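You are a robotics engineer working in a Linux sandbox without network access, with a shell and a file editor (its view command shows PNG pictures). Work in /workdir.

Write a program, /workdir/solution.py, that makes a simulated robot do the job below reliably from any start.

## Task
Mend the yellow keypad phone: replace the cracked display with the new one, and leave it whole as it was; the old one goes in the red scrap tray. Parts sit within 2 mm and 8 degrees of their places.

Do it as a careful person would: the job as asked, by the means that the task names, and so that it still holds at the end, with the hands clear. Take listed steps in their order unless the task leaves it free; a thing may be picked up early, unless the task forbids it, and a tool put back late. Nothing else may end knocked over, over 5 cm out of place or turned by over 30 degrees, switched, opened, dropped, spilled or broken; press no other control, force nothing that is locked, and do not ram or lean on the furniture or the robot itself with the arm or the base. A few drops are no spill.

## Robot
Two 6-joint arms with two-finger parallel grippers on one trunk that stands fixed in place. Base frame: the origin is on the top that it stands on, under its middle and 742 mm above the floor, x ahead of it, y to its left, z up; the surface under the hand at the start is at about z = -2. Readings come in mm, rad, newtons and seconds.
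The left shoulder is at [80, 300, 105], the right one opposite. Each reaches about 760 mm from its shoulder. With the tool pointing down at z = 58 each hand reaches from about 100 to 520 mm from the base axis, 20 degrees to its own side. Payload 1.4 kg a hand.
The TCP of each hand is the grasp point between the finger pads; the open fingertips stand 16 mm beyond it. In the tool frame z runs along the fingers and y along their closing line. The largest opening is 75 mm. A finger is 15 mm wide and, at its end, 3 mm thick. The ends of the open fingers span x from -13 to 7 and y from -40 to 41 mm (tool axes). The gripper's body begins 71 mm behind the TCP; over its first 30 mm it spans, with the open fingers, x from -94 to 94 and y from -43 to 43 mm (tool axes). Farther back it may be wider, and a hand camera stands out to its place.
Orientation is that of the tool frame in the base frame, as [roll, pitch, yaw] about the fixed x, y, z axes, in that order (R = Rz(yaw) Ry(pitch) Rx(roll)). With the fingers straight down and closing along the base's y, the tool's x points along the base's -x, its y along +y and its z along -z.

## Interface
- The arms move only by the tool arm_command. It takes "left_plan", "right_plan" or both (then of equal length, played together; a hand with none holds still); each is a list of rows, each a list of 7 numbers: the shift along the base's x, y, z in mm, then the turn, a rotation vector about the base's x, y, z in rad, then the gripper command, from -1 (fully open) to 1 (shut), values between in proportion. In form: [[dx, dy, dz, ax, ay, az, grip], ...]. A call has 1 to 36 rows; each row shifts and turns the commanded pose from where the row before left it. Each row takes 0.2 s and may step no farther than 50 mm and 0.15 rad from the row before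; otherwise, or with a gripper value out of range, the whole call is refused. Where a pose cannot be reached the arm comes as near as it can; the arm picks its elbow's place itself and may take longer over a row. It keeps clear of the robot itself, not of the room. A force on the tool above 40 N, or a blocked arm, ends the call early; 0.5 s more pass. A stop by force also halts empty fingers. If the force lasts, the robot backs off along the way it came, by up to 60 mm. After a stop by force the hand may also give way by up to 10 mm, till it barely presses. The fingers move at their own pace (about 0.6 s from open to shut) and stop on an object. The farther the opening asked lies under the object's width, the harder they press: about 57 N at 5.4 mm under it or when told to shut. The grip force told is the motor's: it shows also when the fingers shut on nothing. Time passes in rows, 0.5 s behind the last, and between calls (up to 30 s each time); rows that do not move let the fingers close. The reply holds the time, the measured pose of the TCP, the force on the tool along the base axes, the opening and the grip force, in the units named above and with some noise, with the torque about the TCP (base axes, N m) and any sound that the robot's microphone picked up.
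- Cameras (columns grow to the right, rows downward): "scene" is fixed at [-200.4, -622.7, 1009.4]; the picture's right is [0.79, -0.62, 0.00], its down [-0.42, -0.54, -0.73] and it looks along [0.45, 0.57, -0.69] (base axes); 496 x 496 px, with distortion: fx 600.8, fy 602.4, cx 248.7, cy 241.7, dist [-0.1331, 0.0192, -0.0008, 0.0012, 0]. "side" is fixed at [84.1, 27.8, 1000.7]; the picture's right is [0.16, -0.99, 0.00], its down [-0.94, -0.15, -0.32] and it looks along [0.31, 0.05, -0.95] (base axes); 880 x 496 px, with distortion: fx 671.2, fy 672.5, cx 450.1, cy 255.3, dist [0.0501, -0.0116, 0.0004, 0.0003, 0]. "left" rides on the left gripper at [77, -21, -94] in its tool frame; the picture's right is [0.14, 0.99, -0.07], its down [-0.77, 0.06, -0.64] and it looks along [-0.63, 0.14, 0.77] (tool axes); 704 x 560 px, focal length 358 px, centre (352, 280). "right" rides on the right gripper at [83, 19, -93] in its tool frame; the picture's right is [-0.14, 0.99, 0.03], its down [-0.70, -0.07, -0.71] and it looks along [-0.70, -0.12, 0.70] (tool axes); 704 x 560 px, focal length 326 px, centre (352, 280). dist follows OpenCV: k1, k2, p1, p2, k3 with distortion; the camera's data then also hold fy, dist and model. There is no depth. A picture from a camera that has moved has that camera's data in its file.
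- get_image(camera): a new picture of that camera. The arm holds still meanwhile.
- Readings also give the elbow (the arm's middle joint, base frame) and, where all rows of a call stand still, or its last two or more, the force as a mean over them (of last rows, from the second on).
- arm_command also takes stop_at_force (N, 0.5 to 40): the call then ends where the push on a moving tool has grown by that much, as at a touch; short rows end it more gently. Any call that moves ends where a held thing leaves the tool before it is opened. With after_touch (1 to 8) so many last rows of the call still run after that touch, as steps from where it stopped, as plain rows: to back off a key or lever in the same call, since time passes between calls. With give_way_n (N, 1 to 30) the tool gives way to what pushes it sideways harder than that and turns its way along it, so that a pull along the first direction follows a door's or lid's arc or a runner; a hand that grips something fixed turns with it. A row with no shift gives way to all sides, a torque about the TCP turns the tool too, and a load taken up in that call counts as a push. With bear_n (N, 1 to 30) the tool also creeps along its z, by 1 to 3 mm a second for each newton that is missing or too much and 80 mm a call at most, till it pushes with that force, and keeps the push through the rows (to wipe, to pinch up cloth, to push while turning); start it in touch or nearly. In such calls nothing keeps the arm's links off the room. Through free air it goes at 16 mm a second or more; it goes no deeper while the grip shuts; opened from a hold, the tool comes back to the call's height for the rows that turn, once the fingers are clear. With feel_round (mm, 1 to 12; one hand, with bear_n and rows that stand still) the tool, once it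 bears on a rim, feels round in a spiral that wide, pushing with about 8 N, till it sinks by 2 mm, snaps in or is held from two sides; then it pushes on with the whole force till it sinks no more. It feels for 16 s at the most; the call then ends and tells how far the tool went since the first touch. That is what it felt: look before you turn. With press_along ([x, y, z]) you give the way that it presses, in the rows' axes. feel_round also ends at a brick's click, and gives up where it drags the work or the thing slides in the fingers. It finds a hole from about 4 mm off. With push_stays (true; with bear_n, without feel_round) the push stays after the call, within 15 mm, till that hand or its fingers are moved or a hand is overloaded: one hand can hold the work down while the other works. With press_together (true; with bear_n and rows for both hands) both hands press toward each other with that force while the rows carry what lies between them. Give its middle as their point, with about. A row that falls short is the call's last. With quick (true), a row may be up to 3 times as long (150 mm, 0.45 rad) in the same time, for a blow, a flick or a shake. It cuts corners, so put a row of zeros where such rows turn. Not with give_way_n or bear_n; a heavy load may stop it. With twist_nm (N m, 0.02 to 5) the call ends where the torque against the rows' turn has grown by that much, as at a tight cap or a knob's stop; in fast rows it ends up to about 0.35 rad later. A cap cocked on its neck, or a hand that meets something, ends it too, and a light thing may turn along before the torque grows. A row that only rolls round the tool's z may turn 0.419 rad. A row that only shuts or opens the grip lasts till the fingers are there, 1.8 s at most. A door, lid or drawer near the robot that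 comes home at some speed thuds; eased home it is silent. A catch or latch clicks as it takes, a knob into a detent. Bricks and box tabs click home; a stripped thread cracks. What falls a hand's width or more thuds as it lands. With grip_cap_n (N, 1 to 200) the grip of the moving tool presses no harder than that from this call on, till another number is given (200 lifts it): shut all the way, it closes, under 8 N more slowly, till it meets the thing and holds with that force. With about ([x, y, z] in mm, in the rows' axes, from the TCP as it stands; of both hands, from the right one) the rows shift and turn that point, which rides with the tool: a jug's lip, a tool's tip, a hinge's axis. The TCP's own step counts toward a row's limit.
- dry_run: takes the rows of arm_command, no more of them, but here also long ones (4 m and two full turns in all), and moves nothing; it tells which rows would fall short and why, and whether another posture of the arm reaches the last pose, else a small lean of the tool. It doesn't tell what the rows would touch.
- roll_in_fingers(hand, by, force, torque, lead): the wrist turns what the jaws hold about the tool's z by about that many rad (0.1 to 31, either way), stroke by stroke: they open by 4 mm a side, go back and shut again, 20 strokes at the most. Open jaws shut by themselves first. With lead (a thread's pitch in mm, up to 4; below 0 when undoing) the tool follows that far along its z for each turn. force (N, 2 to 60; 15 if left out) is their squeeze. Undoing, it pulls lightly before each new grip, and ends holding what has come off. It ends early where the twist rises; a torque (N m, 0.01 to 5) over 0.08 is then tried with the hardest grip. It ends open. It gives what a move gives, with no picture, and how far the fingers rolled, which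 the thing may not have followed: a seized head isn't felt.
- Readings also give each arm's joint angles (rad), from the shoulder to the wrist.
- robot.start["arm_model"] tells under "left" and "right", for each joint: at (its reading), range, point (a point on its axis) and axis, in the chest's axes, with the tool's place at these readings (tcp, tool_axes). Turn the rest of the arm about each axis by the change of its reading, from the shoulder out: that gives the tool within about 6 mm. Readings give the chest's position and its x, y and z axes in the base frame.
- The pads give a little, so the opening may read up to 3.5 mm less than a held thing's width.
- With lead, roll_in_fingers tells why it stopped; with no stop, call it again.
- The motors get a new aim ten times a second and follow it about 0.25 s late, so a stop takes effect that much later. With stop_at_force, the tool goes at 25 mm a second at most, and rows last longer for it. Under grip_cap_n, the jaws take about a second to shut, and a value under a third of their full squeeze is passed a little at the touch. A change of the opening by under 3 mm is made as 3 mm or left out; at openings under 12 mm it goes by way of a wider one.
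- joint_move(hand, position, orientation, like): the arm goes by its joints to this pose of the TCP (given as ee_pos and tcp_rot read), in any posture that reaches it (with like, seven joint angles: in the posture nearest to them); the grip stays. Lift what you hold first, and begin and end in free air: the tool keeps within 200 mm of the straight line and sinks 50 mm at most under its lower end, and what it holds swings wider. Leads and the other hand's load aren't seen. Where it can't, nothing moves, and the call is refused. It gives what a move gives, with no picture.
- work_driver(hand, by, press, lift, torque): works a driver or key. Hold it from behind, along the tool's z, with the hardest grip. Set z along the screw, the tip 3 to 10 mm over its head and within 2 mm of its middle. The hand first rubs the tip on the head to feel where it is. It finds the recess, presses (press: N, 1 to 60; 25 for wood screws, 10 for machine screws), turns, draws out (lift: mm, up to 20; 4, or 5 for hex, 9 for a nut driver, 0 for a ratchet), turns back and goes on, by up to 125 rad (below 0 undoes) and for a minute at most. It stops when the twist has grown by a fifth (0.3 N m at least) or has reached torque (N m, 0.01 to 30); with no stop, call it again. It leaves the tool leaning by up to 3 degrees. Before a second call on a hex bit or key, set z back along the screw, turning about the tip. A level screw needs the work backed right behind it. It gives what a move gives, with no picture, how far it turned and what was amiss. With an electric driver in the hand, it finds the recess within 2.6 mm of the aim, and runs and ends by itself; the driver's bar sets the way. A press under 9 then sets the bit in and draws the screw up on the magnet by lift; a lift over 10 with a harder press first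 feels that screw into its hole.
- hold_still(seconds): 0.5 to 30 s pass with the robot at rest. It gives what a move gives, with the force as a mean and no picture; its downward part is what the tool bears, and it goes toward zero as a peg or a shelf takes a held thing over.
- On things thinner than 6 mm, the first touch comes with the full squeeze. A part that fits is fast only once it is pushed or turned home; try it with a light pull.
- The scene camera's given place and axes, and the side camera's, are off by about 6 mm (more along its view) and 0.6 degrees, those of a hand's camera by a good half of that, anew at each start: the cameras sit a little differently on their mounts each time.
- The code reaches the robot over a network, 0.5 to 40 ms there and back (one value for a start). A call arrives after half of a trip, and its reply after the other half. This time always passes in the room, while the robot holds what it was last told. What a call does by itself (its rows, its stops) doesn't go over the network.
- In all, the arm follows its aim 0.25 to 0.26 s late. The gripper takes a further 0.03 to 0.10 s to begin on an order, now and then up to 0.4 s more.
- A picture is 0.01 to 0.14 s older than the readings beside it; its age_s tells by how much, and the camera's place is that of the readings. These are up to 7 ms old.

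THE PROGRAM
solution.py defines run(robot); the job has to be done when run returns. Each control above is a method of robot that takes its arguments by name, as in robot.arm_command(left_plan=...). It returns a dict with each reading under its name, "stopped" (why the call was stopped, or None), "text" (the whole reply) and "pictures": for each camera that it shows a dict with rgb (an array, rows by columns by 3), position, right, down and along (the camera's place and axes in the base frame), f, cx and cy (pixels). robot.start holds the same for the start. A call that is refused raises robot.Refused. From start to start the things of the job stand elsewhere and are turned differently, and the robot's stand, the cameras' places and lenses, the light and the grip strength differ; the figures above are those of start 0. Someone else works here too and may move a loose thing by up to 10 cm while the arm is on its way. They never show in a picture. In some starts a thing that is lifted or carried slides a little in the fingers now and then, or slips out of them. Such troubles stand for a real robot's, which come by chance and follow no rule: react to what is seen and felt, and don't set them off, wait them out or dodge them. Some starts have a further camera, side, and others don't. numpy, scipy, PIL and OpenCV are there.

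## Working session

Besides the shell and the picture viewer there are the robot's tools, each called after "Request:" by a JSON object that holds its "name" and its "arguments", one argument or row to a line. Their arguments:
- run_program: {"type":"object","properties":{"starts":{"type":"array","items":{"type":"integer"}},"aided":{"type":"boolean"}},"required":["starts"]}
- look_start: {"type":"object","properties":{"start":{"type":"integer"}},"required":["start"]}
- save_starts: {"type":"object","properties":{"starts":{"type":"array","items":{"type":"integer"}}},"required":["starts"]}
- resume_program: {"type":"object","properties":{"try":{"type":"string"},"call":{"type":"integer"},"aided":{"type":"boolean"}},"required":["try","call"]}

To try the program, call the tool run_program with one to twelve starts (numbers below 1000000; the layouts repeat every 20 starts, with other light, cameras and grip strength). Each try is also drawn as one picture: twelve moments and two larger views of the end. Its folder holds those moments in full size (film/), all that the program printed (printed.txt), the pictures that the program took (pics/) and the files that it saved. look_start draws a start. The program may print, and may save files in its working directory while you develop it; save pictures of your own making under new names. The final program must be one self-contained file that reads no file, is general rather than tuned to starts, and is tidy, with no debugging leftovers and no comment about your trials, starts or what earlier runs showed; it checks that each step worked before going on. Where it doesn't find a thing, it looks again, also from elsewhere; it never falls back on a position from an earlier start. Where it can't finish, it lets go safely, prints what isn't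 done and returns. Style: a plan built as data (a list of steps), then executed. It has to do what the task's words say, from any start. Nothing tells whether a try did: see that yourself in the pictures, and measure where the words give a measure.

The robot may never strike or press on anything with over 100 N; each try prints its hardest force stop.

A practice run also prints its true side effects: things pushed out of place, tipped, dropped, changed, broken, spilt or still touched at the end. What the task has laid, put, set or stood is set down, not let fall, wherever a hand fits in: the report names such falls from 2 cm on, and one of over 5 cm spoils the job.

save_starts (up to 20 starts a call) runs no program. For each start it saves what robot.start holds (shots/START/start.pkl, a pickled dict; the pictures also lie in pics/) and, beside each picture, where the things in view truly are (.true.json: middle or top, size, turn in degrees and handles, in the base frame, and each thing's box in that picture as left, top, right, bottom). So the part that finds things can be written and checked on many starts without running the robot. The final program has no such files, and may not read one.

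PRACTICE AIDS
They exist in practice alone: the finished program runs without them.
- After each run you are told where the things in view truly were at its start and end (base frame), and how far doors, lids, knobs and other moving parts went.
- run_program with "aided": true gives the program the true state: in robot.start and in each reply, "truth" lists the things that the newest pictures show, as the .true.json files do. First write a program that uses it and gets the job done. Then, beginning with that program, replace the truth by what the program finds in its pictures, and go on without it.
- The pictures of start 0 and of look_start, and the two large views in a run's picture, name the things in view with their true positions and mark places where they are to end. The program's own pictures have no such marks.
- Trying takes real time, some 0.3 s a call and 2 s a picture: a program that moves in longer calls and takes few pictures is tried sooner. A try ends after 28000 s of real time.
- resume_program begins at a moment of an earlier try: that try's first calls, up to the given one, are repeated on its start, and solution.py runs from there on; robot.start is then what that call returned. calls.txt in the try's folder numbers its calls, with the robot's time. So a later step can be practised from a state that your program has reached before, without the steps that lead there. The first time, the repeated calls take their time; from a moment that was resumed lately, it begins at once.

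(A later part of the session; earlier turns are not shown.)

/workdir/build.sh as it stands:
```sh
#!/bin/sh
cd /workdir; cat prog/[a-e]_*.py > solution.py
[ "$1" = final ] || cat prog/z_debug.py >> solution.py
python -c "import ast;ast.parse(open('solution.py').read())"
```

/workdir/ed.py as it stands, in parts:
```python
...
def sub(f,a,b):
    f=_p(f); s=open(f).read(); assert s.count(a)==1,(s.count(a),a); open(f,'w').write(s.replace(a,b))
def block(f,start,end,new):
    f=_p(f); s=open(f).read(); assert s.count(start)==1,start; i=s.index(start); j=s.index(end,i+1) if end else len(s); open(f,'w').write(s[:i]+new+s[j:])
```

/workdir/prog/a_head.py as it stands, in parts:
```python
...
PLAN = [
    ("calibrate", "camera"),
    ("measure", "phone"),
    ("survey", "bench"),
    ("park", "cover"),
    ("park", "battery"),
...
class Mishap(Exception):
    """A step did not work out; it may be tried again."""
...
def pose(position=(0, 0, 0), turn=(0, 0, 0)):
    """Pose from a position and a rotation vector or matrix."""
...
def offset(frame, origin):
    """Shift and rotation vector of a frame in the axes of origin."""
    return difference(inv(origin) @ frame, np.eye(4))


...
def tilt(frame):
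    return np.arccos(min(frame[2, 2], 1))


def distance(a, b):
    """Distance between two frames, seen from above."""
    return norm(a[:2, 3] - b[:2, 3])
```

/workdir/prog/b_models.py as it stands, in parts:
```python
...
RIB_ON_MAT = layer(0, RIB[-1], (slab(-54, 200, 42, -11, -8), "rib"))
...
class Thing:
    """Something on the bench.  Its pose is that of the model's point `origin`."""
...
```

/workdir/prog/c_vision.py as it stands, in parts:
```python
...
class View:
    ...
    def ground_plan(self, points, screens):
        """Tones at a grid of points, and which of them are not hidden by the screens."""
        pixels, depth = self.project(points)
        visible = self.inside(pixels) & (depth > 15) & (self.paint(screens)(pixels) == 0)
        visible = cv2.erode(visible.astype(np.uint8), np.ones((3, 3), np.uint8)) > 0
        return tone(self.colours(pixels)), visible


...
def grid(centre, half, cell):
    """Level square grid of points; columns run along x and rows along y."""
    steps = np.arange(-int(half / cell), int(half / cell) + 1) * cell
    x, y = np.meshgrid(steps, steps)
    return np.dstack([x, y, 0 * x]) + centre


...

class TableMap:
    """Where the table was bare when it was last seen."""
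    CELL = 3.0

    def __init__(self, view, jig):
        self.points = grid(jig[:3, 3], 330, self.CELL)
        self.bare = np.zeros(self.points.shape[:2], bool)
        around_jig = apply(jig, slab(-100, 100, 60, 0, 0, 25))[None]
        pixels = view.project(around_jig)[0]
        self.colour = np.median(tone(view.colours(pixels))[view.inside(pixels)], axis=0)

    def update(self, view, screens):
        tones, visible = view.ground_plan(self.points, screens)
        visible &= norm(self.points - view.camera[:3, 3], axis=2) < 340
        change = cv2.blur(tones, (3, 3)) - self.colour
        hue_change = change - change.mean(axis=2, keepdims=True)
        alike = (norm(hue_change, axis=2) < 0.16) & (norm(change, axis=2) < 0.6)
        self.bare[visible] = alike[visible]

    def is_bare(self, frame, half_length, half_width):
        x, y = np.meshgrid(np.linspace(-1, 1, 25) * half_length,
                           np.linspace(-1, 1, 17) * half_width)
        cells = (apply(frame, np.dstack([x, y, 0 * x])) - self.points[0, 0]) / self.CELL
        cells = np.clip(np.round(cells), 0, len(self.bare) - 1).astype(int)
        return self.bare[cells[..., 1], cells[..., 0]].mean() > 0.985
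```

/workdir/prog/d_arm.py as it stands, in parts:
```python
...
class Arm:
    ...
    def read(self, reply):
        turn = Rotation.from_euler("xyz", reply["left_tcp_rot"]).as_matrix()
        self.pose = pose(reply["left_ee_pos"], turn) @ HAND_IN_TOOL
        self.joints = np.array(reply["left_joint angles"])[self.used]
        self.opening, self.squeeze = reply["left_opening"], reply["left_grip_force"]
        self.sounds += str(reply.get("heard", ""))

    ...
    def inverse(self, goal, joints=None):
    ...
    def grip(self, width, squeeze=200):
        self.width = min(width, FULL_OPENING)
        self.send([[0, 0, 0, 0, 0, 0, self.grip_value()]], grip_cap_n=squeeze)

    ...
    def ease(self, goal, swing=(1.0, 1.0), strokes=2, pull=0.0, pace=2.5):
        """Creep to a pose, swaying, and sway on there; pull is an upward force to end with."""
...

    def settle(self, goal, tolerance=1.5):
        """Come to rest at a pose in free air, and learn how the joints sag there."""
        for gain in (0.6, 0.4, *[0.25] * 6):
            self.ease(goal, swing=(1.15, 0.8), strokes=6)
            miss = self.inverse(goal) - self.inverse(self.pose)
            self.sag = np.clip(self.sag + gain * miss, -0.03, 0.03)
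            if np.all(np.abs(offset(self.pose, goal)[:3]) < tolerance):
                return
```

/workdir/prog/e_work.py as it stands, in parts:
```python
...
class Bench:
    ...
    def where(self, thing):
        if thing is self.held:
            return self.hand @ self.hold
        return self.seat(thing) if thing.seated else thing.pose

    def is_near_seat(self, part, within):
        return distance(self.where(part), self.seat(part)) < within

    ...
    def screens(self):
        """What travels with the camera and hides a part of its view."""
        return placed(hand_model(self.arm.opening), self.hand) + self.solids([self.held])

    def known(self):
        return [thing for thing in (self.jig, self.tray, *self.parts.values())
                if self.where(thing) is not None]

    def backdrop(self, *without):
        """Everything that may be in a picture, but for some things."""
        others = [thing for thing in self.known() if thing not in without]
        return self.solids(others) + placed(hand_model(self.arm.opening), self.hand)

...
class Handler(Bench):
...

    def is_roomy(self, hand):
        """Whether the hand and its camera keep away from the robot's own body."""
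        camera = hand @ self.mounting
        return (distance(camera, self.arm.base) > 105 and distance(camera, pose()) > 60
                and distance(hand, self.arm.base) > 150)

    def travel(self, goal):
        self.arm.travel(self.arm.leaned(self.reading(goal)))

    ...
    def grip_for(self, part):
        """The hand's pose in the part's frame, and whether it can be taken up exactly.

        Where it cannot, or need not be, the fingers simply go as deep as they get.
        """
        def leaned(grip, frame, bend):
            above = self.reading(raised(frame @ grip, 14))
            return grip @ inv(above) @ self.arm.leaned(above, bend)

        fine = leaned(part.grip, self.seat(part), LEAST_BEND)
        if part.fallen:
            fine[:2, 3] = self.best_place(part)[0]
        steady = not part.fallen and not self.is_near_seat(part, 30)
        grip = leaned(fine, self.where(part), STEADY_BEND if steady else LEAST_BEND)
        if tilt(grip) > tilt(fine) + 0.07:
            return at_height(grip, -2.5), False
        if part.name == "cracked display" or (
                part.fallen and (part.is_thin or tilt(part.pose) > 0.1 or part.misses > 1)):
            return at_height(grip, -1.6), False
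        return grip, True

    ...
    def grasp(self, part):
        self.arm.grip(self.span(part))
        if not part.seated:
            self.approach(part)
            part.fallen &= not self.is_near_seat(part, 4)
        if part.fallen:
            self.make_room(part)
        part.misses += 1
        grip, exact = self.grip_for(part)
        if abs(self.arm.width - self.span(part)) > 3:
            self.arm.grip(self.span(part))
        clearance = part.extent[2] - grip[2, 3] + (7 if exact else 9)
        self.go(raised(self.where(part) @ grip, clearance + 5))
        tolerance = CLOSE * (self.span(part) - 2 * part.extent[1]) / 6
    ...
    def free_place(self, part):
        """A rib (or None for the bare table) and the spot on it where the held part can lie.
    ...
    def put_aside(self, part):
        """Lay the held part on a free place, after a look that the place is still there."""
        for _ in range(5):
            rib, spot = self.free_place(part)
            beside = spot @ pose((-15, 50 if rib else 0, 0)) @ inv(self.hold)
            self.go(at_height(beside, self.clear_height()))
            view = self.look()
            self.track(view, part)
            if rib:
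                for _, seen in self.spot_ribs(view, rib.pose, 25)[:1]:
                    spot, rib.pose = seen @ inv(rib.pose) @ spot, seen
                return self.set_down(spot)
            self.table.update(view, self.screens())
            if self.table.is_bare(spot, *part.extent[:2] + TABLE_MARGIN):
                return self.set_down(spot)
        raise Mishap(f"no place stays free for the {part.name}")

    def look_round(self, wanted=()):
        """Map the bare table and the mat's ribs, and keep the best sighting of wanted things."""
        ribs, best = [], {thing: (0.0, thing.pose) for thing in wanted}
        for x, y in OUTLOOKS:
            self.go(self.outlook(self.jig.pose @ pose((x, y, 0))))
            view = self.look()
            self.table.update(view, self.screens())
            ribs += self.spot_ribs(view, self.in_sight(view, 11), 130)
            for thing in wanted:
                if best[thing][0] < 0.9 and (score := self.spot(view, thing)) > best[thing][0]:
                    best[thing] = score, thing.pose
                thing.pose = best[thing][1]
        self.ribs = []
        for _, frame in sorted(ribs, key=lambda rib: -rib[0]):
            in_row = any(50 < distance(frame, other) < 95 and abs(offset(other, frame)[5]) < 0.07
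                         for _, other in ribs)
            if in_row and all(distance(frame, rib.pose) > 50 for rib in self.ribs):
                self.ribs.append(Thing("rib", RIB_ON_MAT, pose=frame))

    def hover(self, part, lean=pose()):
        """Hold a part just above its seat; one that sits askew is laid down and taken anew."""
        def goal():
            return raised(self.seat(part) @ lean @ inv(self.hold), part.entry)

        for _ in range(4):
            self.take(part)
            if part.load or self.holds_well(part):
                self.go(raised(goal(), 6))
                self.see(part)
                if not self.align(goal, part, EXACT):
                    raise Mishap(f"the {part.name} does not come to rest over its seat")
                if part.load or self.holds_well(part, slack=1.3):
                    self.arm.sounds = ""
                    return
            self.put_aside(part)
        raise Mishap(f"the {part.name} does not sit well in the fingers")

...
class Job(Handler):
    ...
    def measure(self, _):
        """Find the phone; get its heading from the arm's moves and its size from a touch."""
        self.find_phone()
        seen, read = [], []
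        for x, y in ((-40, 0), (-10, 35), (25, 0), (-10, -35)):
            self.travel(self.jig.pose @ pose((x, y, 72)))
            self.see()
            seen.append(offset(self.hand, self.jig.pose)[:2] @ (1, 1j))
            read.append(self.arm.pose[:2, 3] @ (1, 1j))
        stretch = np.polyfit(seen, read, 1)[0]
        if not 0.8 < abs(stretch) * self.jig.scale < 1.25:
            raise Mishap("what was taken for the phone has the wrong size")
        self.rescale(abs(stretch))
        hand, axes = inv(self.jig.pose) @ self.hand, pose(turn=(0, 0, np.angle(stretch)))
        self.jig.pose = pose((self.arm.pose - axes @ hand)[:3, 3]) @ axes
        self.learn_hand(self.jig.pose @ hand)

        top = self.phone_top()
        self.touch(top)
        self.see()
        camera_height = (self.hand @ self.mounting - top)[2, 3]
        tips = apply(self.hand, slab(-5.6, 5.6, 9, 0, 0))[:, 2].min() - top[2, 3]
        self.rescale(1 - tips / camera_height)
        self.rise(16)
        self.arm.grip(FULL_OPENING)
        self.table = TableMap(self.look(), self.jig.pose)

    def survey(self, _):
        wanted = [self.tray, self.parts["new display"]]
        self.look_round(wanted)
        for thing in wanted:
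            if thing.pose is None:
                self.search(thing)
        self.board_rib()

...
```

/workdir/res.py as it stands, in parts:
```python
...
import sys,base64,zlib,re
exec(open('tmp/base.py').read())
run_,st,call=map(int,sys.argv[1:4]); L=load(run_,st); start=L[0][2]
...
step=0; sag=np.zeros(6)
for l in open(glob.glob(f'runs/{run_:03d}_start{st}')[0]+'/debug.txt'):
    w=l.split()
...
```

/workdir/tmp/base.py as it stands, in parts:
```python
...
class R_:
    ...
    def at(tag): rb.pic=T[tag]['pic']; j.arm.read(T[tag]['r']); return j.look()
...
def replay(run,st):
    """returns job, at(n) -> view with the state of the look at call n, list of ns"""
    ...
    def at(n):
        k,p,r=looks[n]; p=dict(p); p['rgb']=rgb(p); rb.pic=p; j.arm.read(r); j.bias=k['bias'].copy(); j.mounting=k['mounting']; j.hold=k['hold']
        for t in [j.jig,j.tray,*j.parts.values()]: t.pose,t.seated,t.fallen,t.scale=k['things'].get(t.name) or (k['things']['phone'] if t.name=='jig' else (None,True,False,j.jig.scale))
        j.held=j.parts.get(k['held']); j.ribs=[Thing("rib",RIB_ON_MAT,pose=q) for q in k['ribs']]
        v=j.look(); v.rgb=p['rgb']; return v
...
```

```bash
cd /workdir && cp -r prog prog_v4 && cat > tmp/t.py <<'E'
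from ed import *
f='prog/c_vision.py'
block(f,'class TableMap:','    def is_bare','''class TableMap:
    """Where the table showed its prevailing colour when it was last seen."""
    CELL = 3.0

    def __init__(self, middle):
        self.points = grid(middle, 330, self.CELL)
        self.tones = np.full(self.points.shape, np.nan)
        self.bare = np.zeros(self.points.shape[:2], bool)

    def update(self, view, screens):
        tones, visible = view.ground_plan(self.points, screens)
        visible &= norm(self.points - view.camera[:3, 3], axis=2) < 340
        self.tones[visible] = cv2.blur(tones, (3, 3))[visible]
        change = self.tones - np.nanmedian(self.tones, axis=(0, 1))
        hue_change = change - change.mean(axis=2, keepdims=True)
        self.bare = (norm(hue_change, axis=2) < 0.16) & (norm(change, axis=2) < 0.6)

''')
f='prog/e_work.py'
sub(f,'self.table = TableMap(self.look(), self.jig.pose)','self.table = TableMap(self.jig.pose[:3, 3])')
s=open(f).read(); s=s.replace('self.table.update(view, self.screens())','self.table.update(view, self.backdrop())'); open(f,'w').write(s)
block(f,'        for _, frame in sorted(ribs, key','    def hover(','''        for _, frame in sorted(ribs, key=lambda rib: -rib[0]):
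            along, across, turn = np.abs([offset(other, frame)[[0, 1, 5]] for _, other in ribs]).T
            in_row = (across < 9) & (abs(along - 80) < 20) | (along < 20) & (abs(across - 64) < 9)
            if np.any(in_row & (turn < 0.07)) and all(
                    distance(frame, self.where(thing)) > 50 for thing in self.ribs + self.known()):
                self.ribs.append(Thing("rib", RIB_ON_MAT, pose=frame))

''')
block(f,'    def is_roomy(','    def travel(','''    def is_roomy(self, hand):
        """Whether the wrist and the camera keep away from the arm's base and the trunk."""
        camera, wrist = hand @ self.mounting, hand @ pose((0, 0, 190))
        return (distance(camera, self.arm.base) > 105 and camera[0, 3] > 15
                and distance(camera, pose()) > 60 and distance(wrist, self.arm.base) > 150)

''')
f='prog/d_arm.py'
block(f,'    def settle(','\n\n\n','''    def settle(self, goal, tolerance=1.5):
        """Come to rest at a pose in free air, and learn how the joints sag there."""
        sag_before = self.sag
        for gain in (0.6, 0.4, *[0.25] * 6):
            self.ease(goal, swing=(1.15, 0.8), strokes=6)
            miss = self.inverse(goal) - self.inverse(self.pose)
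            self.sag = np.clip(self.sag + gain * miss, -0.03, 0.03)
            if np.all(np.abs(offset(self.pose, goal)[:3]) < tolerance):
                return
        if norm(offset(self.pose, goal)[:3]) > 5.5:
            self.sag = sag_before
            raise Mishap("something is in the way of the hand")''')
E
cat ed.py; python - < tmp/t.py; tail -20 prog/d_arm.py; cat > tmp/park.py <<'E'
exec(open('tmp/base.py').read())
import sys
RS=[(34,1),(34,12),(34,4),(34,9),(36,6),(37,13),(37,3),(37,5),(51,20),(51,22),(51,27),(51,29),(53,21),(53,26),(53,28),(53,30),(53,31),(53,34),(53,35)]
for run,st in RS:
    d=f'runs/{run:03d}_start{st}'; j,at,ns=replay(run,st); T=open(d+'/debug.txt').read().split('\n')
    n1,n0=[int([l for l in T if s in l][0].split()[0]) for s in ('== survey','== park cover')]
    first=[n for n in ns if n>n0][0]; at(first); old=len(j.ribs); final={t:t.pose for t in (j.tray,j.parts['new display'])}
    looks=iter([n for n in ns if n1<n<=n0]); j.table=TableMap(j.jig.pose[:3,3]); j.go=lambda g:None
    def look():
        n=next(looks,None) or last[0]; last[0]=n; del j.look; v=at(n); j.look=look
        for t,p in final.items(): t.pose=p
        return v
    last=[0]; j.look=look; j.look_round(); del j.look; out=[]; t0=time.time()
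    t=j.table; seen=~np.isnan(t.tones[...,0])
    for name in [n for v,n in PLAN if v=='park']+['new display','cracked display']:
        p=j.parts[name]; p.seated=False; j.held=p; j.hold=inv(p.grip)
        if name=='new display': j.hold=inv(p.grip@pose(turn=(0,-.15,0)))
        try: rib,spot=j.free_place(p); p.pose=spot; out.append(('R' if rib else '')+'%d,%d'%tuple(np.round(offset(spot,j.jig.pose)[:2]))+'/%d'%distance(spot,j.arm.base))
        except Mishap: out.append('NONE'); p.seated=True
        j.held=None
    print(st,'R%3.0f'%distance(j.jig.pose,j.arm.base),old,len(j.ribs),'%.2f'%t.bare[seen].mean(),*out,flush=True)
E
timeout 550 python - < tmp/park.py
```

```text
import os
def _p(f): return '/workdir/prog/'+os.path.basename(f)
def sub(f,a,b):
    f=_p(f); s=open(f).read(); assert s.count(a)==1,(s.count(a),a); open(f,'w').write(s.replace(a,b))
def block(f,start,end,new):
    f=_p(f); s=open(f).read(); assert s.count(start)==1,start; i=s.index(start); j=s.index(end,i+1) if end else len(s); open(f,'w').write(s[:i]+new+s[j:])
    def tug(self, start, force, swing):
        """Pull upward on something that keeps the hand at the pose `start`."""
        aim = self.inverse(start) + force * self.give()[0]
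        strokes = (-swing, -swing, swing, swing, 0) if swing else (0, 0)
        self.play(aim + np.outer(strokes, SWAY * self.friction(start)))

    def settle(self, goal, tolerance=1.5):
        """Come to rest at a pose in free air, and learn how the joints sag there."""
        sag_before = self.sag
        for gain in (0.6, 0.4, *[0.25] * 6):
            self.ease(goal, swing=(1.15, 0.8), strokes=6)
            miss = self.inverse(goal) - self.inverse(self.pose)
            self.sag = np.clip(self.sag + gain * miss, -0.03, 0.03)
            if np.all(np.abs(offset(self.pose, goal)[:3]) < tolerance):
                return
        if norm(offset(self.pose, goal)[:3]) > 5.5:
            self.sag = sag_before
            raise Mishap("something is in the way of the hand")


1 R311 5 5 0.93 -10,100/262 -120,-10/225 -100,50/199 0,170/264 -60,170/204 R-83,-130/344 -180,-10/192 -100,110/172
12 R375 4 4 0.77 -30,100/312 -120,0/274 -110,60/250 -110,120/229 0,170/333 R-120,-168/401 -180,0/230 -70,180/264
4 R325 5 5 0.97 -60,100/231 -130,0/220 -20,170/265 -60,170/225 -160,60/157 R-87,-97/321 -200,0/177 R-7,-109/384
9 R181 5 5 0.94 R-127,-195/304 R-123,-132/241 R-18,-202/335 R-49,-200/322 -130,-50/158 R-29,-136/270 R55,-205/371 NONE
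6 R216 4 5 0.89 R-151,-207/381 10,100/155 -120,-10/183 R-69,-215/393 R-139,-139/313 R-39,-148/333 R45,-224/433 NONE
13 R270 5 5 0.70 -50,100/189 -20,160/219 -110,-10/188 -150,-10/164 R-114,-202/353 R-100,-133/296 R-183,-207/341 -200,-60/193
3 R387 4 4 0.96 -30,100/321 -130,0/279 -110,60/261 -150,60/227 0,170/340 R-116,-127/384 -130,120/219 -70,170/270
5 R324 5 5 0.96 -40,90/264 -120,-10/220 0,160/307 -40,160/267 -100,160/208 R-27,-108/353 -130,50/184 R-106,-109/296
20 R301 5 5 0.77 -50,100/242 -20,160/283 -110,-10/200 -80,170/231 R-116,-140/278 R-29,-145/343 -130,180/191 -160,-10/157
22 R349 5 5 0.93 -60,110/262 -120,40/222 -20,180/304 -60,180/264 -130,-20/246 R-98,-123/342 -110,170/213 -200,-10/189
27 R305 4 4 0.74 -50,100/208 -140,-10/223 0,170/237 -40,170/198 -160,50/161 R-90,-125/349 R-87,-185/405 R-4,-180/438
29 R181 5 5 0.94 R-127,-196/304 R-125,-132/241 R-19,-203/335 R-51,-201/323 -130,-50/159 R-32,-139/272 R54,-207/372 NONE
21 R311 5 5 0.90 -60,90/217 -120,-10/224 20,110/290 -20,160/246 -80,160/186 R-80,-132/347 -140,-70/263 -180,-10/191
26 R215 5 5 0.87 R-59,-213/393 R-152,-207/382 -120,-10/184 20,100/163 R-138,-140/314 R-41,-148/333 R46,-224/433 NONE
28 R206 5 5 0.64 -150,-10/160 10,90/162 R-105,-108/259 R-39,-177/342 R-84,-171/326 R-15,-118/295 R62,-190/395 NONE
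30 R330 4 4 0.77 -40,100/241 -130,0/244 0,170/257 -40,170/218 -130,-70/307 R-127,-159/390 -140,60/189 -200,-10/227
31 R351 5 5 0.80 -60,100/262 -130,0/240 -10,170/307 -50,170/268 -110,170/208 R-77,-104/350 -160,60/181 R-78,-169/399
34 R385 4 3 0.76 -20,100/326 -120,0/286 -100,60/267 -140,60/233 -120,120/225 R-119,-156/408 0,160/335 -180,-10/253
35 R311 5 4 0.77 -20,110/254 -140,0/200 0,180/272 -40,180/232 -140,60/160 R-130,-89/279 R-149,-147/323 R-59,-174/388
```

```bash
cd /workdir && cat > tmp/t.py <<'E'
from ed import *
f='prog/e_work.py'
sub(f,'''            part.fallen &= not self.is_near_seat(part, 4)
''','''            part.fallen |= tilt(part.pose) > 0.17
            part.fallen &= not self.is_near_seat(part, 4)
''')
E
python - < tmp/t.py; ./build.sh; python -c "import solution"
```

```text
(no output)
```

Request:
{"name": "run_program", "arguments": {
  "starts": [25,32,33,36,37,38,39,46,50,51]
}}

```text
start 25: the program ran to its end; ended at 1108 s after 570 calls; force stops 0; side effects: none; picture: runs/054_start25/film.png
truly, at the start (base frame, mm): new display middle [426.0, 53.0, 8.0], turned -95.0 degrees; keypad phone front middle [356.0, 169.0, 22.0], turned -95.0 degrees; yellow phone cover middle [356.0, 169.0, 26.0], turned -95.0 degrees; red scrap tray top [461.0, 331.0, -2.0], turned -92.0 degrees; rear camera middle [429.0, -297.0, 9.0], turned -95.0 degrees; small main board middle [375.0, -276.0, 7.0], turned -95.0 degrees; phone earpiece middle [433.0, -255.0, 8.0], turned -95.0 degrees; red scrap tray middle [461.0, 331.0, 5.0], turned -92.0 degrees; large shield middle [381.0, -211.0, 8.0], turned -95.0 degrees; front camera middle [436.0, -212.0, 8.0], turned -95.0 degrees; blue parts mat middle [328.0, -225.0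, 0.0], turned -95.0 degrees; sim reader middle [321.0, -204.0, 8.0], turned -95.0 degrees; headphone jack middle [440.0, -171.0, 8.0], turned -95.0 degrees; small shield middle [384.0, -165.0, 8.0], turned -95.0 degrees; small phone frame middle [264.0, -269.0, 8.0], turned -95.0 degrees; memory card reader middle [324.0, -162.0, 8.0], turned -95.0 degrees
truly, at the end (base frame, mm): new display middle [375.0, 167.0, 21.0], turned -95.0 degrees; keypad phone front middle [356.0, 169.0, 22.0], turned -95.0 degrees; yellow phone cover middle [356.0, 169.0, 26.0], turned -95.0 degrees; cracked display middle [464.0, 330.0, 0.0], turned -95.0 degrees; red scrap tray top [461.0, 331.0, -2.0], turned -92.0 degrees; rear camera middle [429.0, -297.0, 9.0], turned -95.0 degrees; small main board middle [375.0, -276.0, 7.0], turned -95.0 degrees; phone earpiece middle [433.0, -255.0, 8.0], turned -95.0 degrees; large shield middle [381.0, -211.0, 8.0], turned -95.0 degrees; front camera middle [436.0, -212.0, 8.0], turned -95.0 degrees; blue parts mat middle [328.0, -225.0, 0.0], turned -95.0 degrees; sim reader middle [321.0, -204.0, 8.0], turned -95.0 degrees; headphone jack middle [440.0, -171.0, 8.0], turned -95.0 degrees; small shield middle [384.0, -165.0, 8.0], turned -95.0 degrees; small phone frame middle [264.0, -269.0, 8.0], turned -95.0 degrees; grey parts mat middle [333.0, 30.0, 0.0], turned -95.0 degrees
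mount board: the board is not in its seat
mount battery: the battery is not in its seat
The phone is mended and the cracked display lies in the tray.

start 32: the program ran to its end; ended at 1128 s after 568 calls; force stops 0; side effects: none; picture: runs/054_start32/film.png
truly, at the start (base frame, mm): new display middle [448.0, -46.0, 3.0], turned -90.0 degrees; keypad phone front middle [381.0, 110.0, 19.0], turned -95.0 degrees; yellow phone cover middle [381.0, 110.0, 23.0], turned -95.0 degrees; red scrap tray top [489.0, 235.0, -5.0], turned -100.0 degrees; large shield middle [413.0, -268.0, 3.0], turned -95.0 degrees; small main board middle [408.0, -340.0, 3.0], turned -95.0 degrees; sim reader middle [345.0, -260.0, 3.0], turned -95.0 degrees; blue parts mat middle [354.0, -284.0, -4.0], turned -95.0 degrees; phone earpiece middle [473.0, -316.0, 3.0], turned -95.0 degrees; small shield middle [418.0, -217.0, 3.0], turned -95.0 degrees; front camera middle [477.0, -269.0, 3.0], turned -95.0 degrees; memory card reader middle [349.0, -213.0, 3.0], turned -95.0 degrees; rear camera middle [469.0, -363.0, 4.0], turned -95.0 degrees; headphone jack middle [481.0, -224.0, 4.0], turned -95.0 degrees; red scrap tray middle [489.0, 235.0, 1.0], turned -100.0 degrees; vibration motor middle [287.0, -256.0, 3.0], turned -95.0 degrees
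truly, at the end (base frame, mm): new display middle [401.0, 109.0, 18.0], turned -95.0 degrees; keypad phone front middle [381.0, 110.0, 19.0], turned -95.0 degrees; yellow phone cover middle [381.0, 110.0, 23.0], turned -95.0 degrees; cracked display middle [494.0, 233.0, -3.0], turned -104.0 degrees; red scrap tray top [489.0, 235.0, -5.0], turned -100.0 degrees; large shield middle [413.0, -268.0, 3.0], turned -95.0 degrees; small main board middle [408.0, -340.0, 3.0], turned -95.0 degrees; sim reader middle [345.0, -260.0, 3.0], turned -95.0 degrees; blue parts mat middle [354.0, -284.0, -4.0], turned -95.0 degrees; phone earpiece middle [473.0, -316.0, 3.0], turned -95.0 degrees; small shield middle [418.0, -217.0, 3.0], turned -95.0 degrees; front camera middle [477.0, -269.0, 3.0], turned -95.0 degrees; memory card reader middle [349.0, -213.0, 3.0], turned -95.0 degrees; rear camera middle [469.0, -363.0, 4.0], turned -95.0 degrees; headphone jack middle [481.0, -224.0, 4.0], turned -95.0 degrees; vibration motor middle [287.0, -256.0, 3.0], turned -95.0 degrees
mount board: the arm stopped (stopped in row 5 (left hand): the held thing left the tool; the commanded pose is now the measured one)
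The phone is mended and the cracked display lies in the tray.

start 33: the program ran to its end; ended at 957 s after 513 calls; force stops 0; side effects: none; picture: runs/054_start33/film.png
truly, at the start (base frame, mm): new display middle [342.0, 76.0, 10.0], turned -81.0 degrees; yellow phone cover middle [310.0, 199.0, 30.0], turned -85.0 degrees; red scrap tray top [371.0, 334.0, 2.0], turned -87.0 degrees; small main board middle [411.0, -241.0, 11.0], turned -85.0 degrees; red scrap tray middle [371.0, 334.0, 9.0], turned -87.0 degrees; rear camera middle [473.0, -255.0, 12.0], turned -85.0 degrees; phone earpiece middle [469.0, -207.0, 11.0], turned -85.0 degrees; small phone frame middle [289.0, -254.0, 11.0], turned -85.0 degrees; blue parts mat middle [350.0, -194.0, 4.0], turned -85.0 degrees; large shield middle [404.0, -169.0, 11.0], turned -85.0 degrees; sim reader middle [338.0, -172.0, 11.0], turned -85.0 degrees; front camera middle [465.0, -159.0, 12.0], turned -85.0 degrees; vibration motor middle [282.0, -177.0, 11.0], turned -85.0 degrees; leaflet middle [575.0, 193.0, 124.0], turned -81.0 degrees; small shield middle [400.0, -117.0, 11.0], turned -85.0 degrees; memory card reader middle [333.0, -125.0, 11.0], turned -85.0 degrees
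truly, at the end (base frame, mm): new display middle [330.0, 201.0, 25.0], turned -85.0 degrees; keypad phone front middle [310.0, 199.0, 25.0], turned -85.0 degrees; yellow phone cover middle [310.0, 199.0, 30.0], turned -85.0 degrees; cracked display middle [374.0, 337.0, 4.0], turned -85.0 degrees; red scrap tray top [371.0, 334.0, 2.0], turned -87.0 degrees; small main board middle [411.0, -241.0, 11.0], turned -85.0 degrees; rear camera middle [473.0, -255.0, 12.0], turned -85.0 degrees; phone earpiece middle [469.0, -207.0, 11.0], turned -85.0 degrees; small phone frame middle [289.0, -254.0, 11.0], turned -85.0 degrees; blue parts mat middle [350.0, -194.0, 4.0], turned -85.0 degrees; large shield middle [404.0, -169.0, 11.0], turned -85.0 degrees; sim reader middle [338.0, -172.0, 11.0], turned -85.0 degrees; front camera middle [465.0, -159.0, 12.0], turned -85.0 degrees; grey parts mat middle [246.0, 29.0, 3.0], turned -81.0 degrees; vibration motor middle [282.0, -177.0, 11.0], turned -85.0 degrees; red scrap tray middle [371.0, 334.0, 9.0], turned -87.0 degrees
scrap cracked display: the arm stopped (stopped in row 19 (left hand): the held thing left the tool; the commanded pose is now the measured one)
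The phone is mended and the cracked display lies in the tray.

start 36: the program ran to its end; ended at 1042 s after 541 calls; force stops 0; side effects: none; picture: runs/054_start36/film.png
truly, at the start (base frame, mm): new display middle [416.0, 72.0, 9.0], turned -79.0 degrees; keypad phone front middle [286.0, 186.0, 26.0], turned -78.0 degrees; yellow phone cover middle [286.0, 186.0, 31.0], turned -78.0 degrees; red scrap tray top [350.0, 331.0, -1.0], turned -76.0 degrees; red scrap tray middle [350.0, 331.0, 6.0], turned -76.0 degrees; small main board middle [438.0, -236.0, 7.0], turned -78.0 degrees; small phone frame middle [314.0, -264.0, 8.0], turned -78.0 degrees; blue parts mat middle [371.0, -200.0, 0.0], turned -78.0 degrees; rear camera middle [503.0, -241.0, 8.0], turned -78.0 degrees; sim reader middle [357.0, -181.0, 7.0], turned -78.0 degrees; large shield middle [424.0, -169.0, 7.0], turned -78.0 degrees; leaflet middle [569.0, 244.0, 128.0], turned -78.0 degrees; phone earpiece middle [494.0, -197.0, 7.0], turned -78.0 degrees; vibration motor middle [300.0, -193.0, 7.0], turned -78.0 degrees; memory card reader middle [347.0, -137.0, 7.0], turned -78.0 degrees; front camera middle [485.0, -153.0, 8.0], turned -78.0 degrees
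truly, at the end (base frame, mm): new display middle [308.0, 190.0, 25.0], turned -78.0 degrees; keypad phone front middle [286.0, 186.0, 26.0], turned -78.0 degrees; yellow phone cover middle [286.0, 186.0, 31.0], turned -78.0 degrees; cracked display middle [351.0, 332.0, 1.0], turned -79.0 degrees; red scrap tray top [350.0, 331.0, -1.0], turned -76.0 degrees; small main board middle [438.0, -236.0, 7.0], turned -78.0 degrees; small phone frame middle [314.0, -264.0, 8.0], turned -78.0 degrees; blue parts mat middle [371.0, -200.0, 0.0], turned -78.0 degrees; rear camera middle [503.0, -241.0, 8.0], turned -78.0 degrees; sim reader middle [357.0, -181.0, 7.0], turned -78.0 degrees; large shield middle [424.0, -169.0, 7.0], turned -78.0 degrees; phone earpiece middle [494.0, -197.0, 7.0], turned -78.0 degrees; vibration motor middle [300.0, -193.0, 7.0], turned -78.0 degrees; memory card reader middle [347.0, -137.0, 7.0], turned -78.0 degrees; front camera middle [485.0, -153.0, 8.0], turned -78.0 degrees; grey parts mat middle [327.0, 21.0, 1.0], turned -79.0 degrees
park battery: the battery is not where it was
park battery: the battery is not where it was
snap_on cover: the cover is not in its seat
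The phone is mended and the cracked display lies in the tray.

start 37: the program ran to its end; ended at 1620 s after 762 calls; force stops 0; side effects: none; picture: runs/054_start37/film.png
truly, at the start (base frame, mm): new display middle [438.0, -34.0, 3.0], turned -98.0 degrees; keypad phone front middle [363.0, 116.0, 21.0], turned -98.0 degrees; yellow phone cover middle [363.0, 116.0, 26.0], turned -98.0 degrees; red scrap tray top [487.0, 233.0, -6.0], turned -90.0 degrees; large shield middle [374.0, -263.0, 3.0], turned -98.0 degrees; phone earpiece middle [430.0, -316.0, 4.0], turned -98.0 degrees; front camera middle [437.0, -267.0, 4.0], turned -98.0 degrees; small main board middle [364.0, -337.0, 3.0], turned -98.0 degrees; rear camera middle [424.0, -365.0, 4.0], turned -98.0 degrees; headphone jack middle [444.0, -221.0, 4.0], turned -98.0 degrees; small shield middle [381.0, -210.0, 3.0], turned -98.0 degrees; sim reader middle [306.0, -251.0, 3.0], turned -98.0 degrees; blue parts mat middle [314.0, -276.0, -4.0], turned -98.0 degrees; red scrap tray middle [487.0, 233.0, 1.0], turned -90.0 degrees; memory card reader middle [313.0, -203.0, 3.0], turned -98.0 degrees; vibration motor middle [249.0, -243.0, 4.0], turned -98.0 degrees
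truly, at the end (base frame, mm): new display middle [385.0, 113.0, 20.0], turned -98.0 degrees; keypad phone front middle [363.0, 116.0, 21.0], turned -98.0 degrees; yellow phone cover middle [363.0, 116.0, 26.0], turned -98.0 degrees; cracked display middle [490.0, 230.0, -4.0], turned -89.0 degrees; red scrap tray top [487.0, 233.0, -6.0], turned -90.0 degrees; large shield middle [374.0, -263.0, 3.0], turned -98.0 degrees; phone earpiece middle [430.0, -316.0, 4.0], turned -98.0 degrees; front camera middle [437.0, -267.0, 4.0], turned -98.0 degrees; small main board middle [364.0, -337.0, 3.0], turned -98.0 degrees; rear camera middle [424.0, -365.0, 4.0], turned -98.0 degrees; headphone jack middle [444.0, -221.0, 4.0], turned -98.0 degrees; small shield middle [381.0, -210.0, 3.0], turned -98.0 degrees; sim reader middle [306.0, -251.0, 3.0], turned -98.0 degrees; blue parts mat middle [314.0, -276.0, -4.0], turned -98.0 degrees; memory card reader middle [313.0, -203.0, 3.0], turned -98.0 degrees; vibration motor middle [249.0, -243.0, 4.0], turned -98.0 degrees
lay_in new display: the arm stopped (stopped in row 10 (left hand): the held thing left the tool; the commanded pose is now the measured one)
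lay_in new display: the arm stopped (stopped in row 11 (left hand): the held thing left the tool; the commanded pose is now the measured one)
snap_on cover: the cover is not in its seat
The phone is mended and the cracked display lies in the tray.

start 38: the program ran to its end; ended at 957 s after 493 calls; force stops 0; side effects: none; picture: runs/054_start38/film.png
truly, at the start (base frame, mm): new display middle [350.0, -35.0, 8.0], turned -97.0 degrees; yellow phone cover middle [298.0, 117.0, 29.0], turned -90.0 degrees; red scrap tray top [400.0, 267.0, -1.0], turned -71.0 degrees; phone earpiece middle [416.0, -299.0, 8.0], turned -90.0 degrees; red scrap tray middle [400.0, 267.0, 6.0], turned -71.0 degrees; front camera middle [416.0, -255.0, 8.0], turned -90.0 degrees; rear camera middle [415.0, -343.0, 9.0], turned -90.0 degrees; large shield middle [357.0, -259.0, 8.0], turned -90.0 degrees; small main board middle [357.0, -326.0, 8.0], turned -90.0 degrees; headphone jack middle [416.0, -213.0, 8.0], turned -90.0 degrees; small shield middle [357.0, -211.0, 8.0], turned -90.0 degrees; sim reader middle [293.0, -257.0, 8.0], turned -90.0 degrees; blue parts mat middle [303.0, -278.0, 1.0], turned -90.0 degrees; memory card reader middle [293.0, -213.0, 8.0], turned -90.0 degrees; vibration motor middle [239.0, -257.0, 8.0], turned -90.0 degrees; small phone frame middle [239.0, -328.0, 8.0], turned -90.0 degrees
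truly, at the end (base frame, mm): new display middle [319.0, 117.0, 24.0], turned -90.0 degrees; keypad phone front middle [298.0, 117.0, 25.0], turned -90.0 degrees; yellow phone cover middle [298.0, 117.0, 29.0], turned -90.0 degrees; cracked display middle [400.0, 267.0, 1.0], turned -72.0 degrees; red scrap tray top [400.0, 267.0, -1.0], turned -71.0 degrees; phone earpiece middle [416.0, -299.0, 8.0], turned -90.0 degrees; front camera middle [416.0, -255.0, 8.0], turned -90.0 degrees; rear camera middle [415.0, -343.0, 9.0], turned -90.0 degrees; large shield middle [357.0, -259.0, 8.0], turned -90.0 degrees; small main board middle [357.0, -326.0, 8.0], turned -90.0 degrees; headphone jack middle [416.0, -213.0, 8.0], turned -90.0 degrees; small shield middle [357.0, -211.0, 8.0], turned -90.0 degrees; sim reader middle [293.0, -257.0, 8.0], turned -90.0 degrees; blue parts mat middle [303.0, -278.0, 1.0], turned -90.0 degrees; memory card reader middle [293.0, -213.0, 8.0], turned -90.0 degrees; vibration motor middle [239.0, -257.0, 8.0], turned -90.0 degrees
The phone is mended and the cracked display lies in the tray.

start 39: the program ran to its end; ended at 1039 s after 562 calls; force stops 0; side effects: none; picture: runs/054_start39/film.png
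truly, at the start (base frame, mm): new display middle [366.0, -32.0, 6.0], turned -104.0 degrees; keypad phone front middle [283.0, 113.0, 21.0], turned -92.0 degrees; yellow phone cover middle [283.0, 113.0, 26.0], turned -92.0 degrees; red scrap tray top [353.0, 254.0, -2.0], turned -111.0 degrees; phone earpiece middle [387.0, -306.0, 8.0], turned -92.0 degrees; front camera middle [388.0, -263.0, 8.0], turned -92.0 degrees; rear camera middle [385.0, -350.0, 9.0], turned -92.0 degrees; red scrap tray middle [353.0, 254.0, 4.0], turned -111.0 degrees; headphone jack middle [390.0, -222.0, 8.0], turned -92.0 degrees; large shield middle [329.0, -265.0, 7.0], turned -92.0 degrees; small main board middle [327.0, -331.0, 7.0], turned -92.0 degrees; small shield middle [331.0, -218.0, 7.0], turned -92.0 degrees; sim reader middle [266.0, -261.0, 8.0], turned -92.0 degrees; blue parts mat middle [275.0, -282.0, 0.0], turned -92.0 degrees; memory card reader middle [267.0, -217.0, 8.0], turned -92.0 degrees; vibration motor middle [212.0, -259.0, 8.0], turned -92.0 degrees
truly, at the end (base frame, mm): new display middle [303.0, 112.0, 21.0], turned -92.0 degrees; keypad phone front middle [283.0, 113.0, 21.0], turned -92.0 degrees; yellow phone cover middle [283.0, 113.0, 25.0], turned -92.0 degrees; cracked display middle [357.0, 252.0, 0.0], turned -110.0 degrees; red scrap tray top [353.0, 254.0, -2.0], turned -111.0 degrees; phone earpiece middle [387.0, -306.0, 8.0], turned -92.0 degrees; front camera middle [388.0, -263.0, 8.0], turned -92.0 degrees; rear camera middle [385.0, -350.0, 9.0], turned -92.0 degrees; headphone jack middle [390.0, -222.0, 8.0], turned -92.0 degrees; large shield middle [329.0, -265.0, 7.0], turned -92.0 degrees; small main board middle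 [327.0, -331.0, 7.0], turned -92.0 degrees; small shield middle [331.0, -218.0, 7.0], turned -92.0 degrees; sim reader middle [266.0, -261.0, 8.0], turned -92.0 degrees; blue parts mat middle [275.0, -282.0, 0.0], turned -92.0 degrees; grey parts mat middle [267.0, -38.0, -1.0], turned -104.0 degrees; memory card reader middle [267.0, -217.0, 8.0], turned -92.0 degrees
lay_in new display: the arm stopped (stopped in row 18 (left hand): the held thing left the tool; the commanded pose is now the measured one)
mount board: the arm stopped (stopped in row 5 (left hand): the held thing left the tool; the commanded pose is now the measured one)
The phone is mended and the cracked display lies in the tray.

start 46: the program ran to its end; ended at 949 s after 511 calls; force stops 0; side effects: none; picture: runs/054_start46/film.png
truly, at the start (base frame, mm): new display middle [341.0, 32.0, 9.0], turned -82.0 degrees; keypad phone front middle [228.0, 170.0, 25.0], turned -76.0 degrees; yellow phone cover middle [228.0, 170.0, 30.0], turned -76.0 degrees; red scrap tray top [297.0, 329.0, -1.0], turned -81.0 degrees; red scrap tray middle [297.0, 329.0, 5.0], turned -81.0 degrees; small main board middle [390.0, -250.0, 8.0], turned -76.0 degrees; rear camera middle [451.0, -254.0, 9.0], turned -76.0 degrees; phone earpiece middle [440.0, -208.0, 8.0], turned -76.0 degrees; large shield middle [373.0, -181.0, 8.0], turned -76.0 degrees; blue parts mat middle [326.0, -213.0, 1.0], turned -76.0 degrees; small phone frame middle [277.0, -279.0, 9.0], turned -76.0 degrees; leaflet middle [477.0, 281.0, 123.0], turned -79.0 degrees; front camera middle [429.0, -163.0, 9.0], turned -76.0 degrees; sim reader middle [311.0, -193.0, 8.0], turned -76.0 degrees;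 vibration motor middle [259.0, -206.0, 8.0], turned -76.0 degrees; small shield middle [361.0, -131.0, 8.0], turned -76.0 degrees
truly, at the end (base frame, mm): new display middle [249.0, 175.0, 25.0], turned -77.0 degrees; long circuit board middle [228.0, 170.0, 28.0], turned -76.0 degrees; blue phone battery middle [105.0, 134.0, -2.0], turned -77.0 degrees; keypad phone front middle [228.0, 170.0, 25.0], turned -76.0 degrees; speaker module middle [269.0, 180.0, 32.0], turned -77.0 degrees; antenna module middle [183.0, 159.0, 32.0], turned -76.0 degrees; battery cradle middle [225.0, 169.0, 31.0], turned -76.0 degrees; yellow phone cover middle [223.0, -49.0, 10.0], turned -83.0 degrees; small main board middle [390.0, -250.0, 8.0], turned -76.0 degrees; rear camera middle [451.0, -254.0, 9.0], turned -76.0 degrees; phone earpiece middle [440.0, -208.0, 8.0], turned -76.0 degrees; large shield middle [373.0, -181.0, 8.0], turned -76.0 degrees; blue parts mat middle [326.0, -213.0, 1.0], turned -76.0 degrees; small phone frame middle [277.0, -279.0, 9.0], turned -76.0 degrees; front camera middle [429.0, -163.0, 9.0], turned -76.0 degrees; sim reader middle [311.0, -193.0, 8.0], turned -76.0 degrees
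mount battery: the battery is not where it was
mount battery: the battery is not where it was
mount battery: the battery is not where it was
mount battery: the battery is not where it was
mount battery: the battery is not where it was
mount battery: the battery is not where it was
mount battery: the battery is not where it was
mount battery: the battery is not where it was
mount battery: the battery is not where it was
mount battery: the battery is not where it was
Not done: mount battery, snap_on cover

start 50: the program ran to its end; ended at 1149 s after 592 calls; force stops 0; side effects: none; picture: runs/054_start50/film.png
truly, at the start (base frame, mm): new display middle [371.0, -52.0, 12.0], turned -88.0 degrees; keypad phone front middle [311.0, 95.0, 29.0], turned -91.0 degrees; yellow phone cover middle [311.0, 95.0, 34.0], turned -91.0 degrees; red scrap tray top [407.0, 255.0, 2.0], turned -97.0 degrees; front camera middle [428.0, -280.0, 13.0], turned -91.0 degrees; large shield middle [365.0, -283.0, 12.0], turned -91.0 degrees; red scrap tray middle [407.0, 255.0, 9.0], turned -97.0 degrees; phone earpiece middle [427.0, -323.0, 12.0], turned -91.0 degrees; headphone jack middle [429.0, -239.0, 13.0], turned -91.0 degrees; small shield middle [366.0, -236.0, 12.0], turned -91.0 degrees; small main board middle [364.0, -348.0, 12.0], turned -91.0 degrees; rear camera middle [426.0, -366.0, 13.0], turned -91.0 degrees; sim reader middle [297.0, -279.0, 12.0], turned -91.0 degrees; blue parts mat middle [307.0, -300.0, 4.0], turned -91.0 degrees; memory card reader middle [298.0, -236.0, 12.0], turned -91.0 degrees; vibration motor middle [239.0, -278.0, 12.0], turned -91.0 degrees
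truly, at the end (base frame, mm): new display middle [333.0, 94.0, 29.0], turned -91.0 degrees; keypad phone front middle [311.0, 95.0, 29.0], turned -91.0 degrees; yellow phone cover middle [311.0, 95.0, 34.0], turned -91.0 degrees; cracked display middle [413.0, 255.0, 4.0], turned -100.0 degrees; red scrap tray top [407.0, 255.0, 2.0], turned -97.0 degrees; front camera middle [428.0, -280.0, 13.0], turned -91.0 degrees; large shield middle [365.0, -283.0, 12.0], turned -91.0 degrees; phone earpiece middle [427.0, -323.0, 12.0], turned -91.0 degrees; headphone jack middle [429.0, -239.0, 13.0], turned -91.0 degrees; small shield middle [366.0, -236.0, 12.0], turned -91.0 degrees; small main board middle [364.0, -348.0, 12.0], turned -91.0 degrees; rear camera middle [426.0, -366.0, 13.0], turned -91.0 degrees; sim reader middle [297.0, -279.0, 12.0], turned -91.0 degrees; blue parts mat middle [307.0, -300.0, 4.0], turned -91.0 degrees; memory card reader middle [298.0, -236.0, 12.0], turned -91.0 degrees; vibration motor middle [239.0, -278.0, 12.0], turned -91.0 degrees
park cradle: the arm stopped (stopped in row 2 (left hand): the held thing left the tool; the commanded pose is now the measured one)
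The phone is mended and the cracked display lies in the tray.

start 51: the program ran to its end; ended at 951 s after 508 calls; force stops 0; side effects: none; picture: runs/054_start51/film.png
truly, at the start (base frame, mm): new display middle [460.0, 1.0, 5.0], turned -98.0 degrees; keypad phone front middle [364.0, 123.0, 21.0], turned -95.0 degrees; yellow phone cover middle [364.0, 123.0, 26.0], turned -95.0 degrees; red scrap tray top [441.0, 217.0, -4.0], turned -99.0 degrees; large shield middle [392.0, -255.0, 3.0], turned -95.0 degrees; small main board middle [386.0, -328.0, 3.0], turned -95.0 degrees; phone earpiece middle [451.0, -304.0, 3.0], turned -95.0 degrees; front camera middle [455.0, -256.0, 4.0], turned -95.0 degrees; rear camera middle [447.0, -352.0, 4.0], turned -95.0 degrees; red scrap tray middle [441.0, 217.0, 2.0], turned -99.0 degrees; sim reader middle [324.0, -247.0, 3.0], turned -95.0 degrees; blue parts mat middle [333.0, -271.0, -3.0], turned -95.0 degrees; small shield middle [397.0, -203.0, 3.0], turned -95.0 degrees; headphone jack middle [460.0, -211.0, 4.0], turned -95.0 degrees; memory card reader middle [329.0, -199.0, 3.0], turned -95.0 degrees; vibration motor middle [267.0, -241.0, 4.0], turned -95.0 degrees
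truly, at the end (base frame, mm): new display middle [385.0, 121.0, 20.0], turned -95.0 degrees; keypad phone front middle [364.0, 123.0, 21.0], turned -95.0 degrees; yellow phone cover middle [364.0, 123.0, 26.0], turned -95.0 degrees; cracked display middle [446.0, 219.0, -2.0], turned -104.0 degrees; red scrap tray top [441.0, 217.0, -4.0], turned -99.0 degrees; large shield middle [392.0, -255.0, 3.0], turned -95.0 degrees; small main board middle [386.0, -328.0, 3.0], turned -95.0 degrees; phone earpiece middle [451.0, -304.0, 3.0], turned -95.0 degrees; front camera middle [455.0, -256.0, 4.0], turned -95.0 degrees; rear camera middle [447.0, -352.0, 4.0], turned -95.0 degrees; sim reader middle [324.0, -247.0, 3.0], turned -95.0 degrees; blue parts mat middle [333.0, -271.0, -3.0], turned -95.0 degrees; small shield middle [397.0, -203.0, 3.0], turned -95.0 degrees; headphone jack middle [460.0, -211.0, 4.0], turned -95.0 degrees; memory card reader middle [329.0, -199.0, 3.0], turned -95.0 degrees; grey parts mat middle [364.0, -18.0, -3.0], turned -98.0 degrees
The phone is mended and the cracked display lies in the tray.
```

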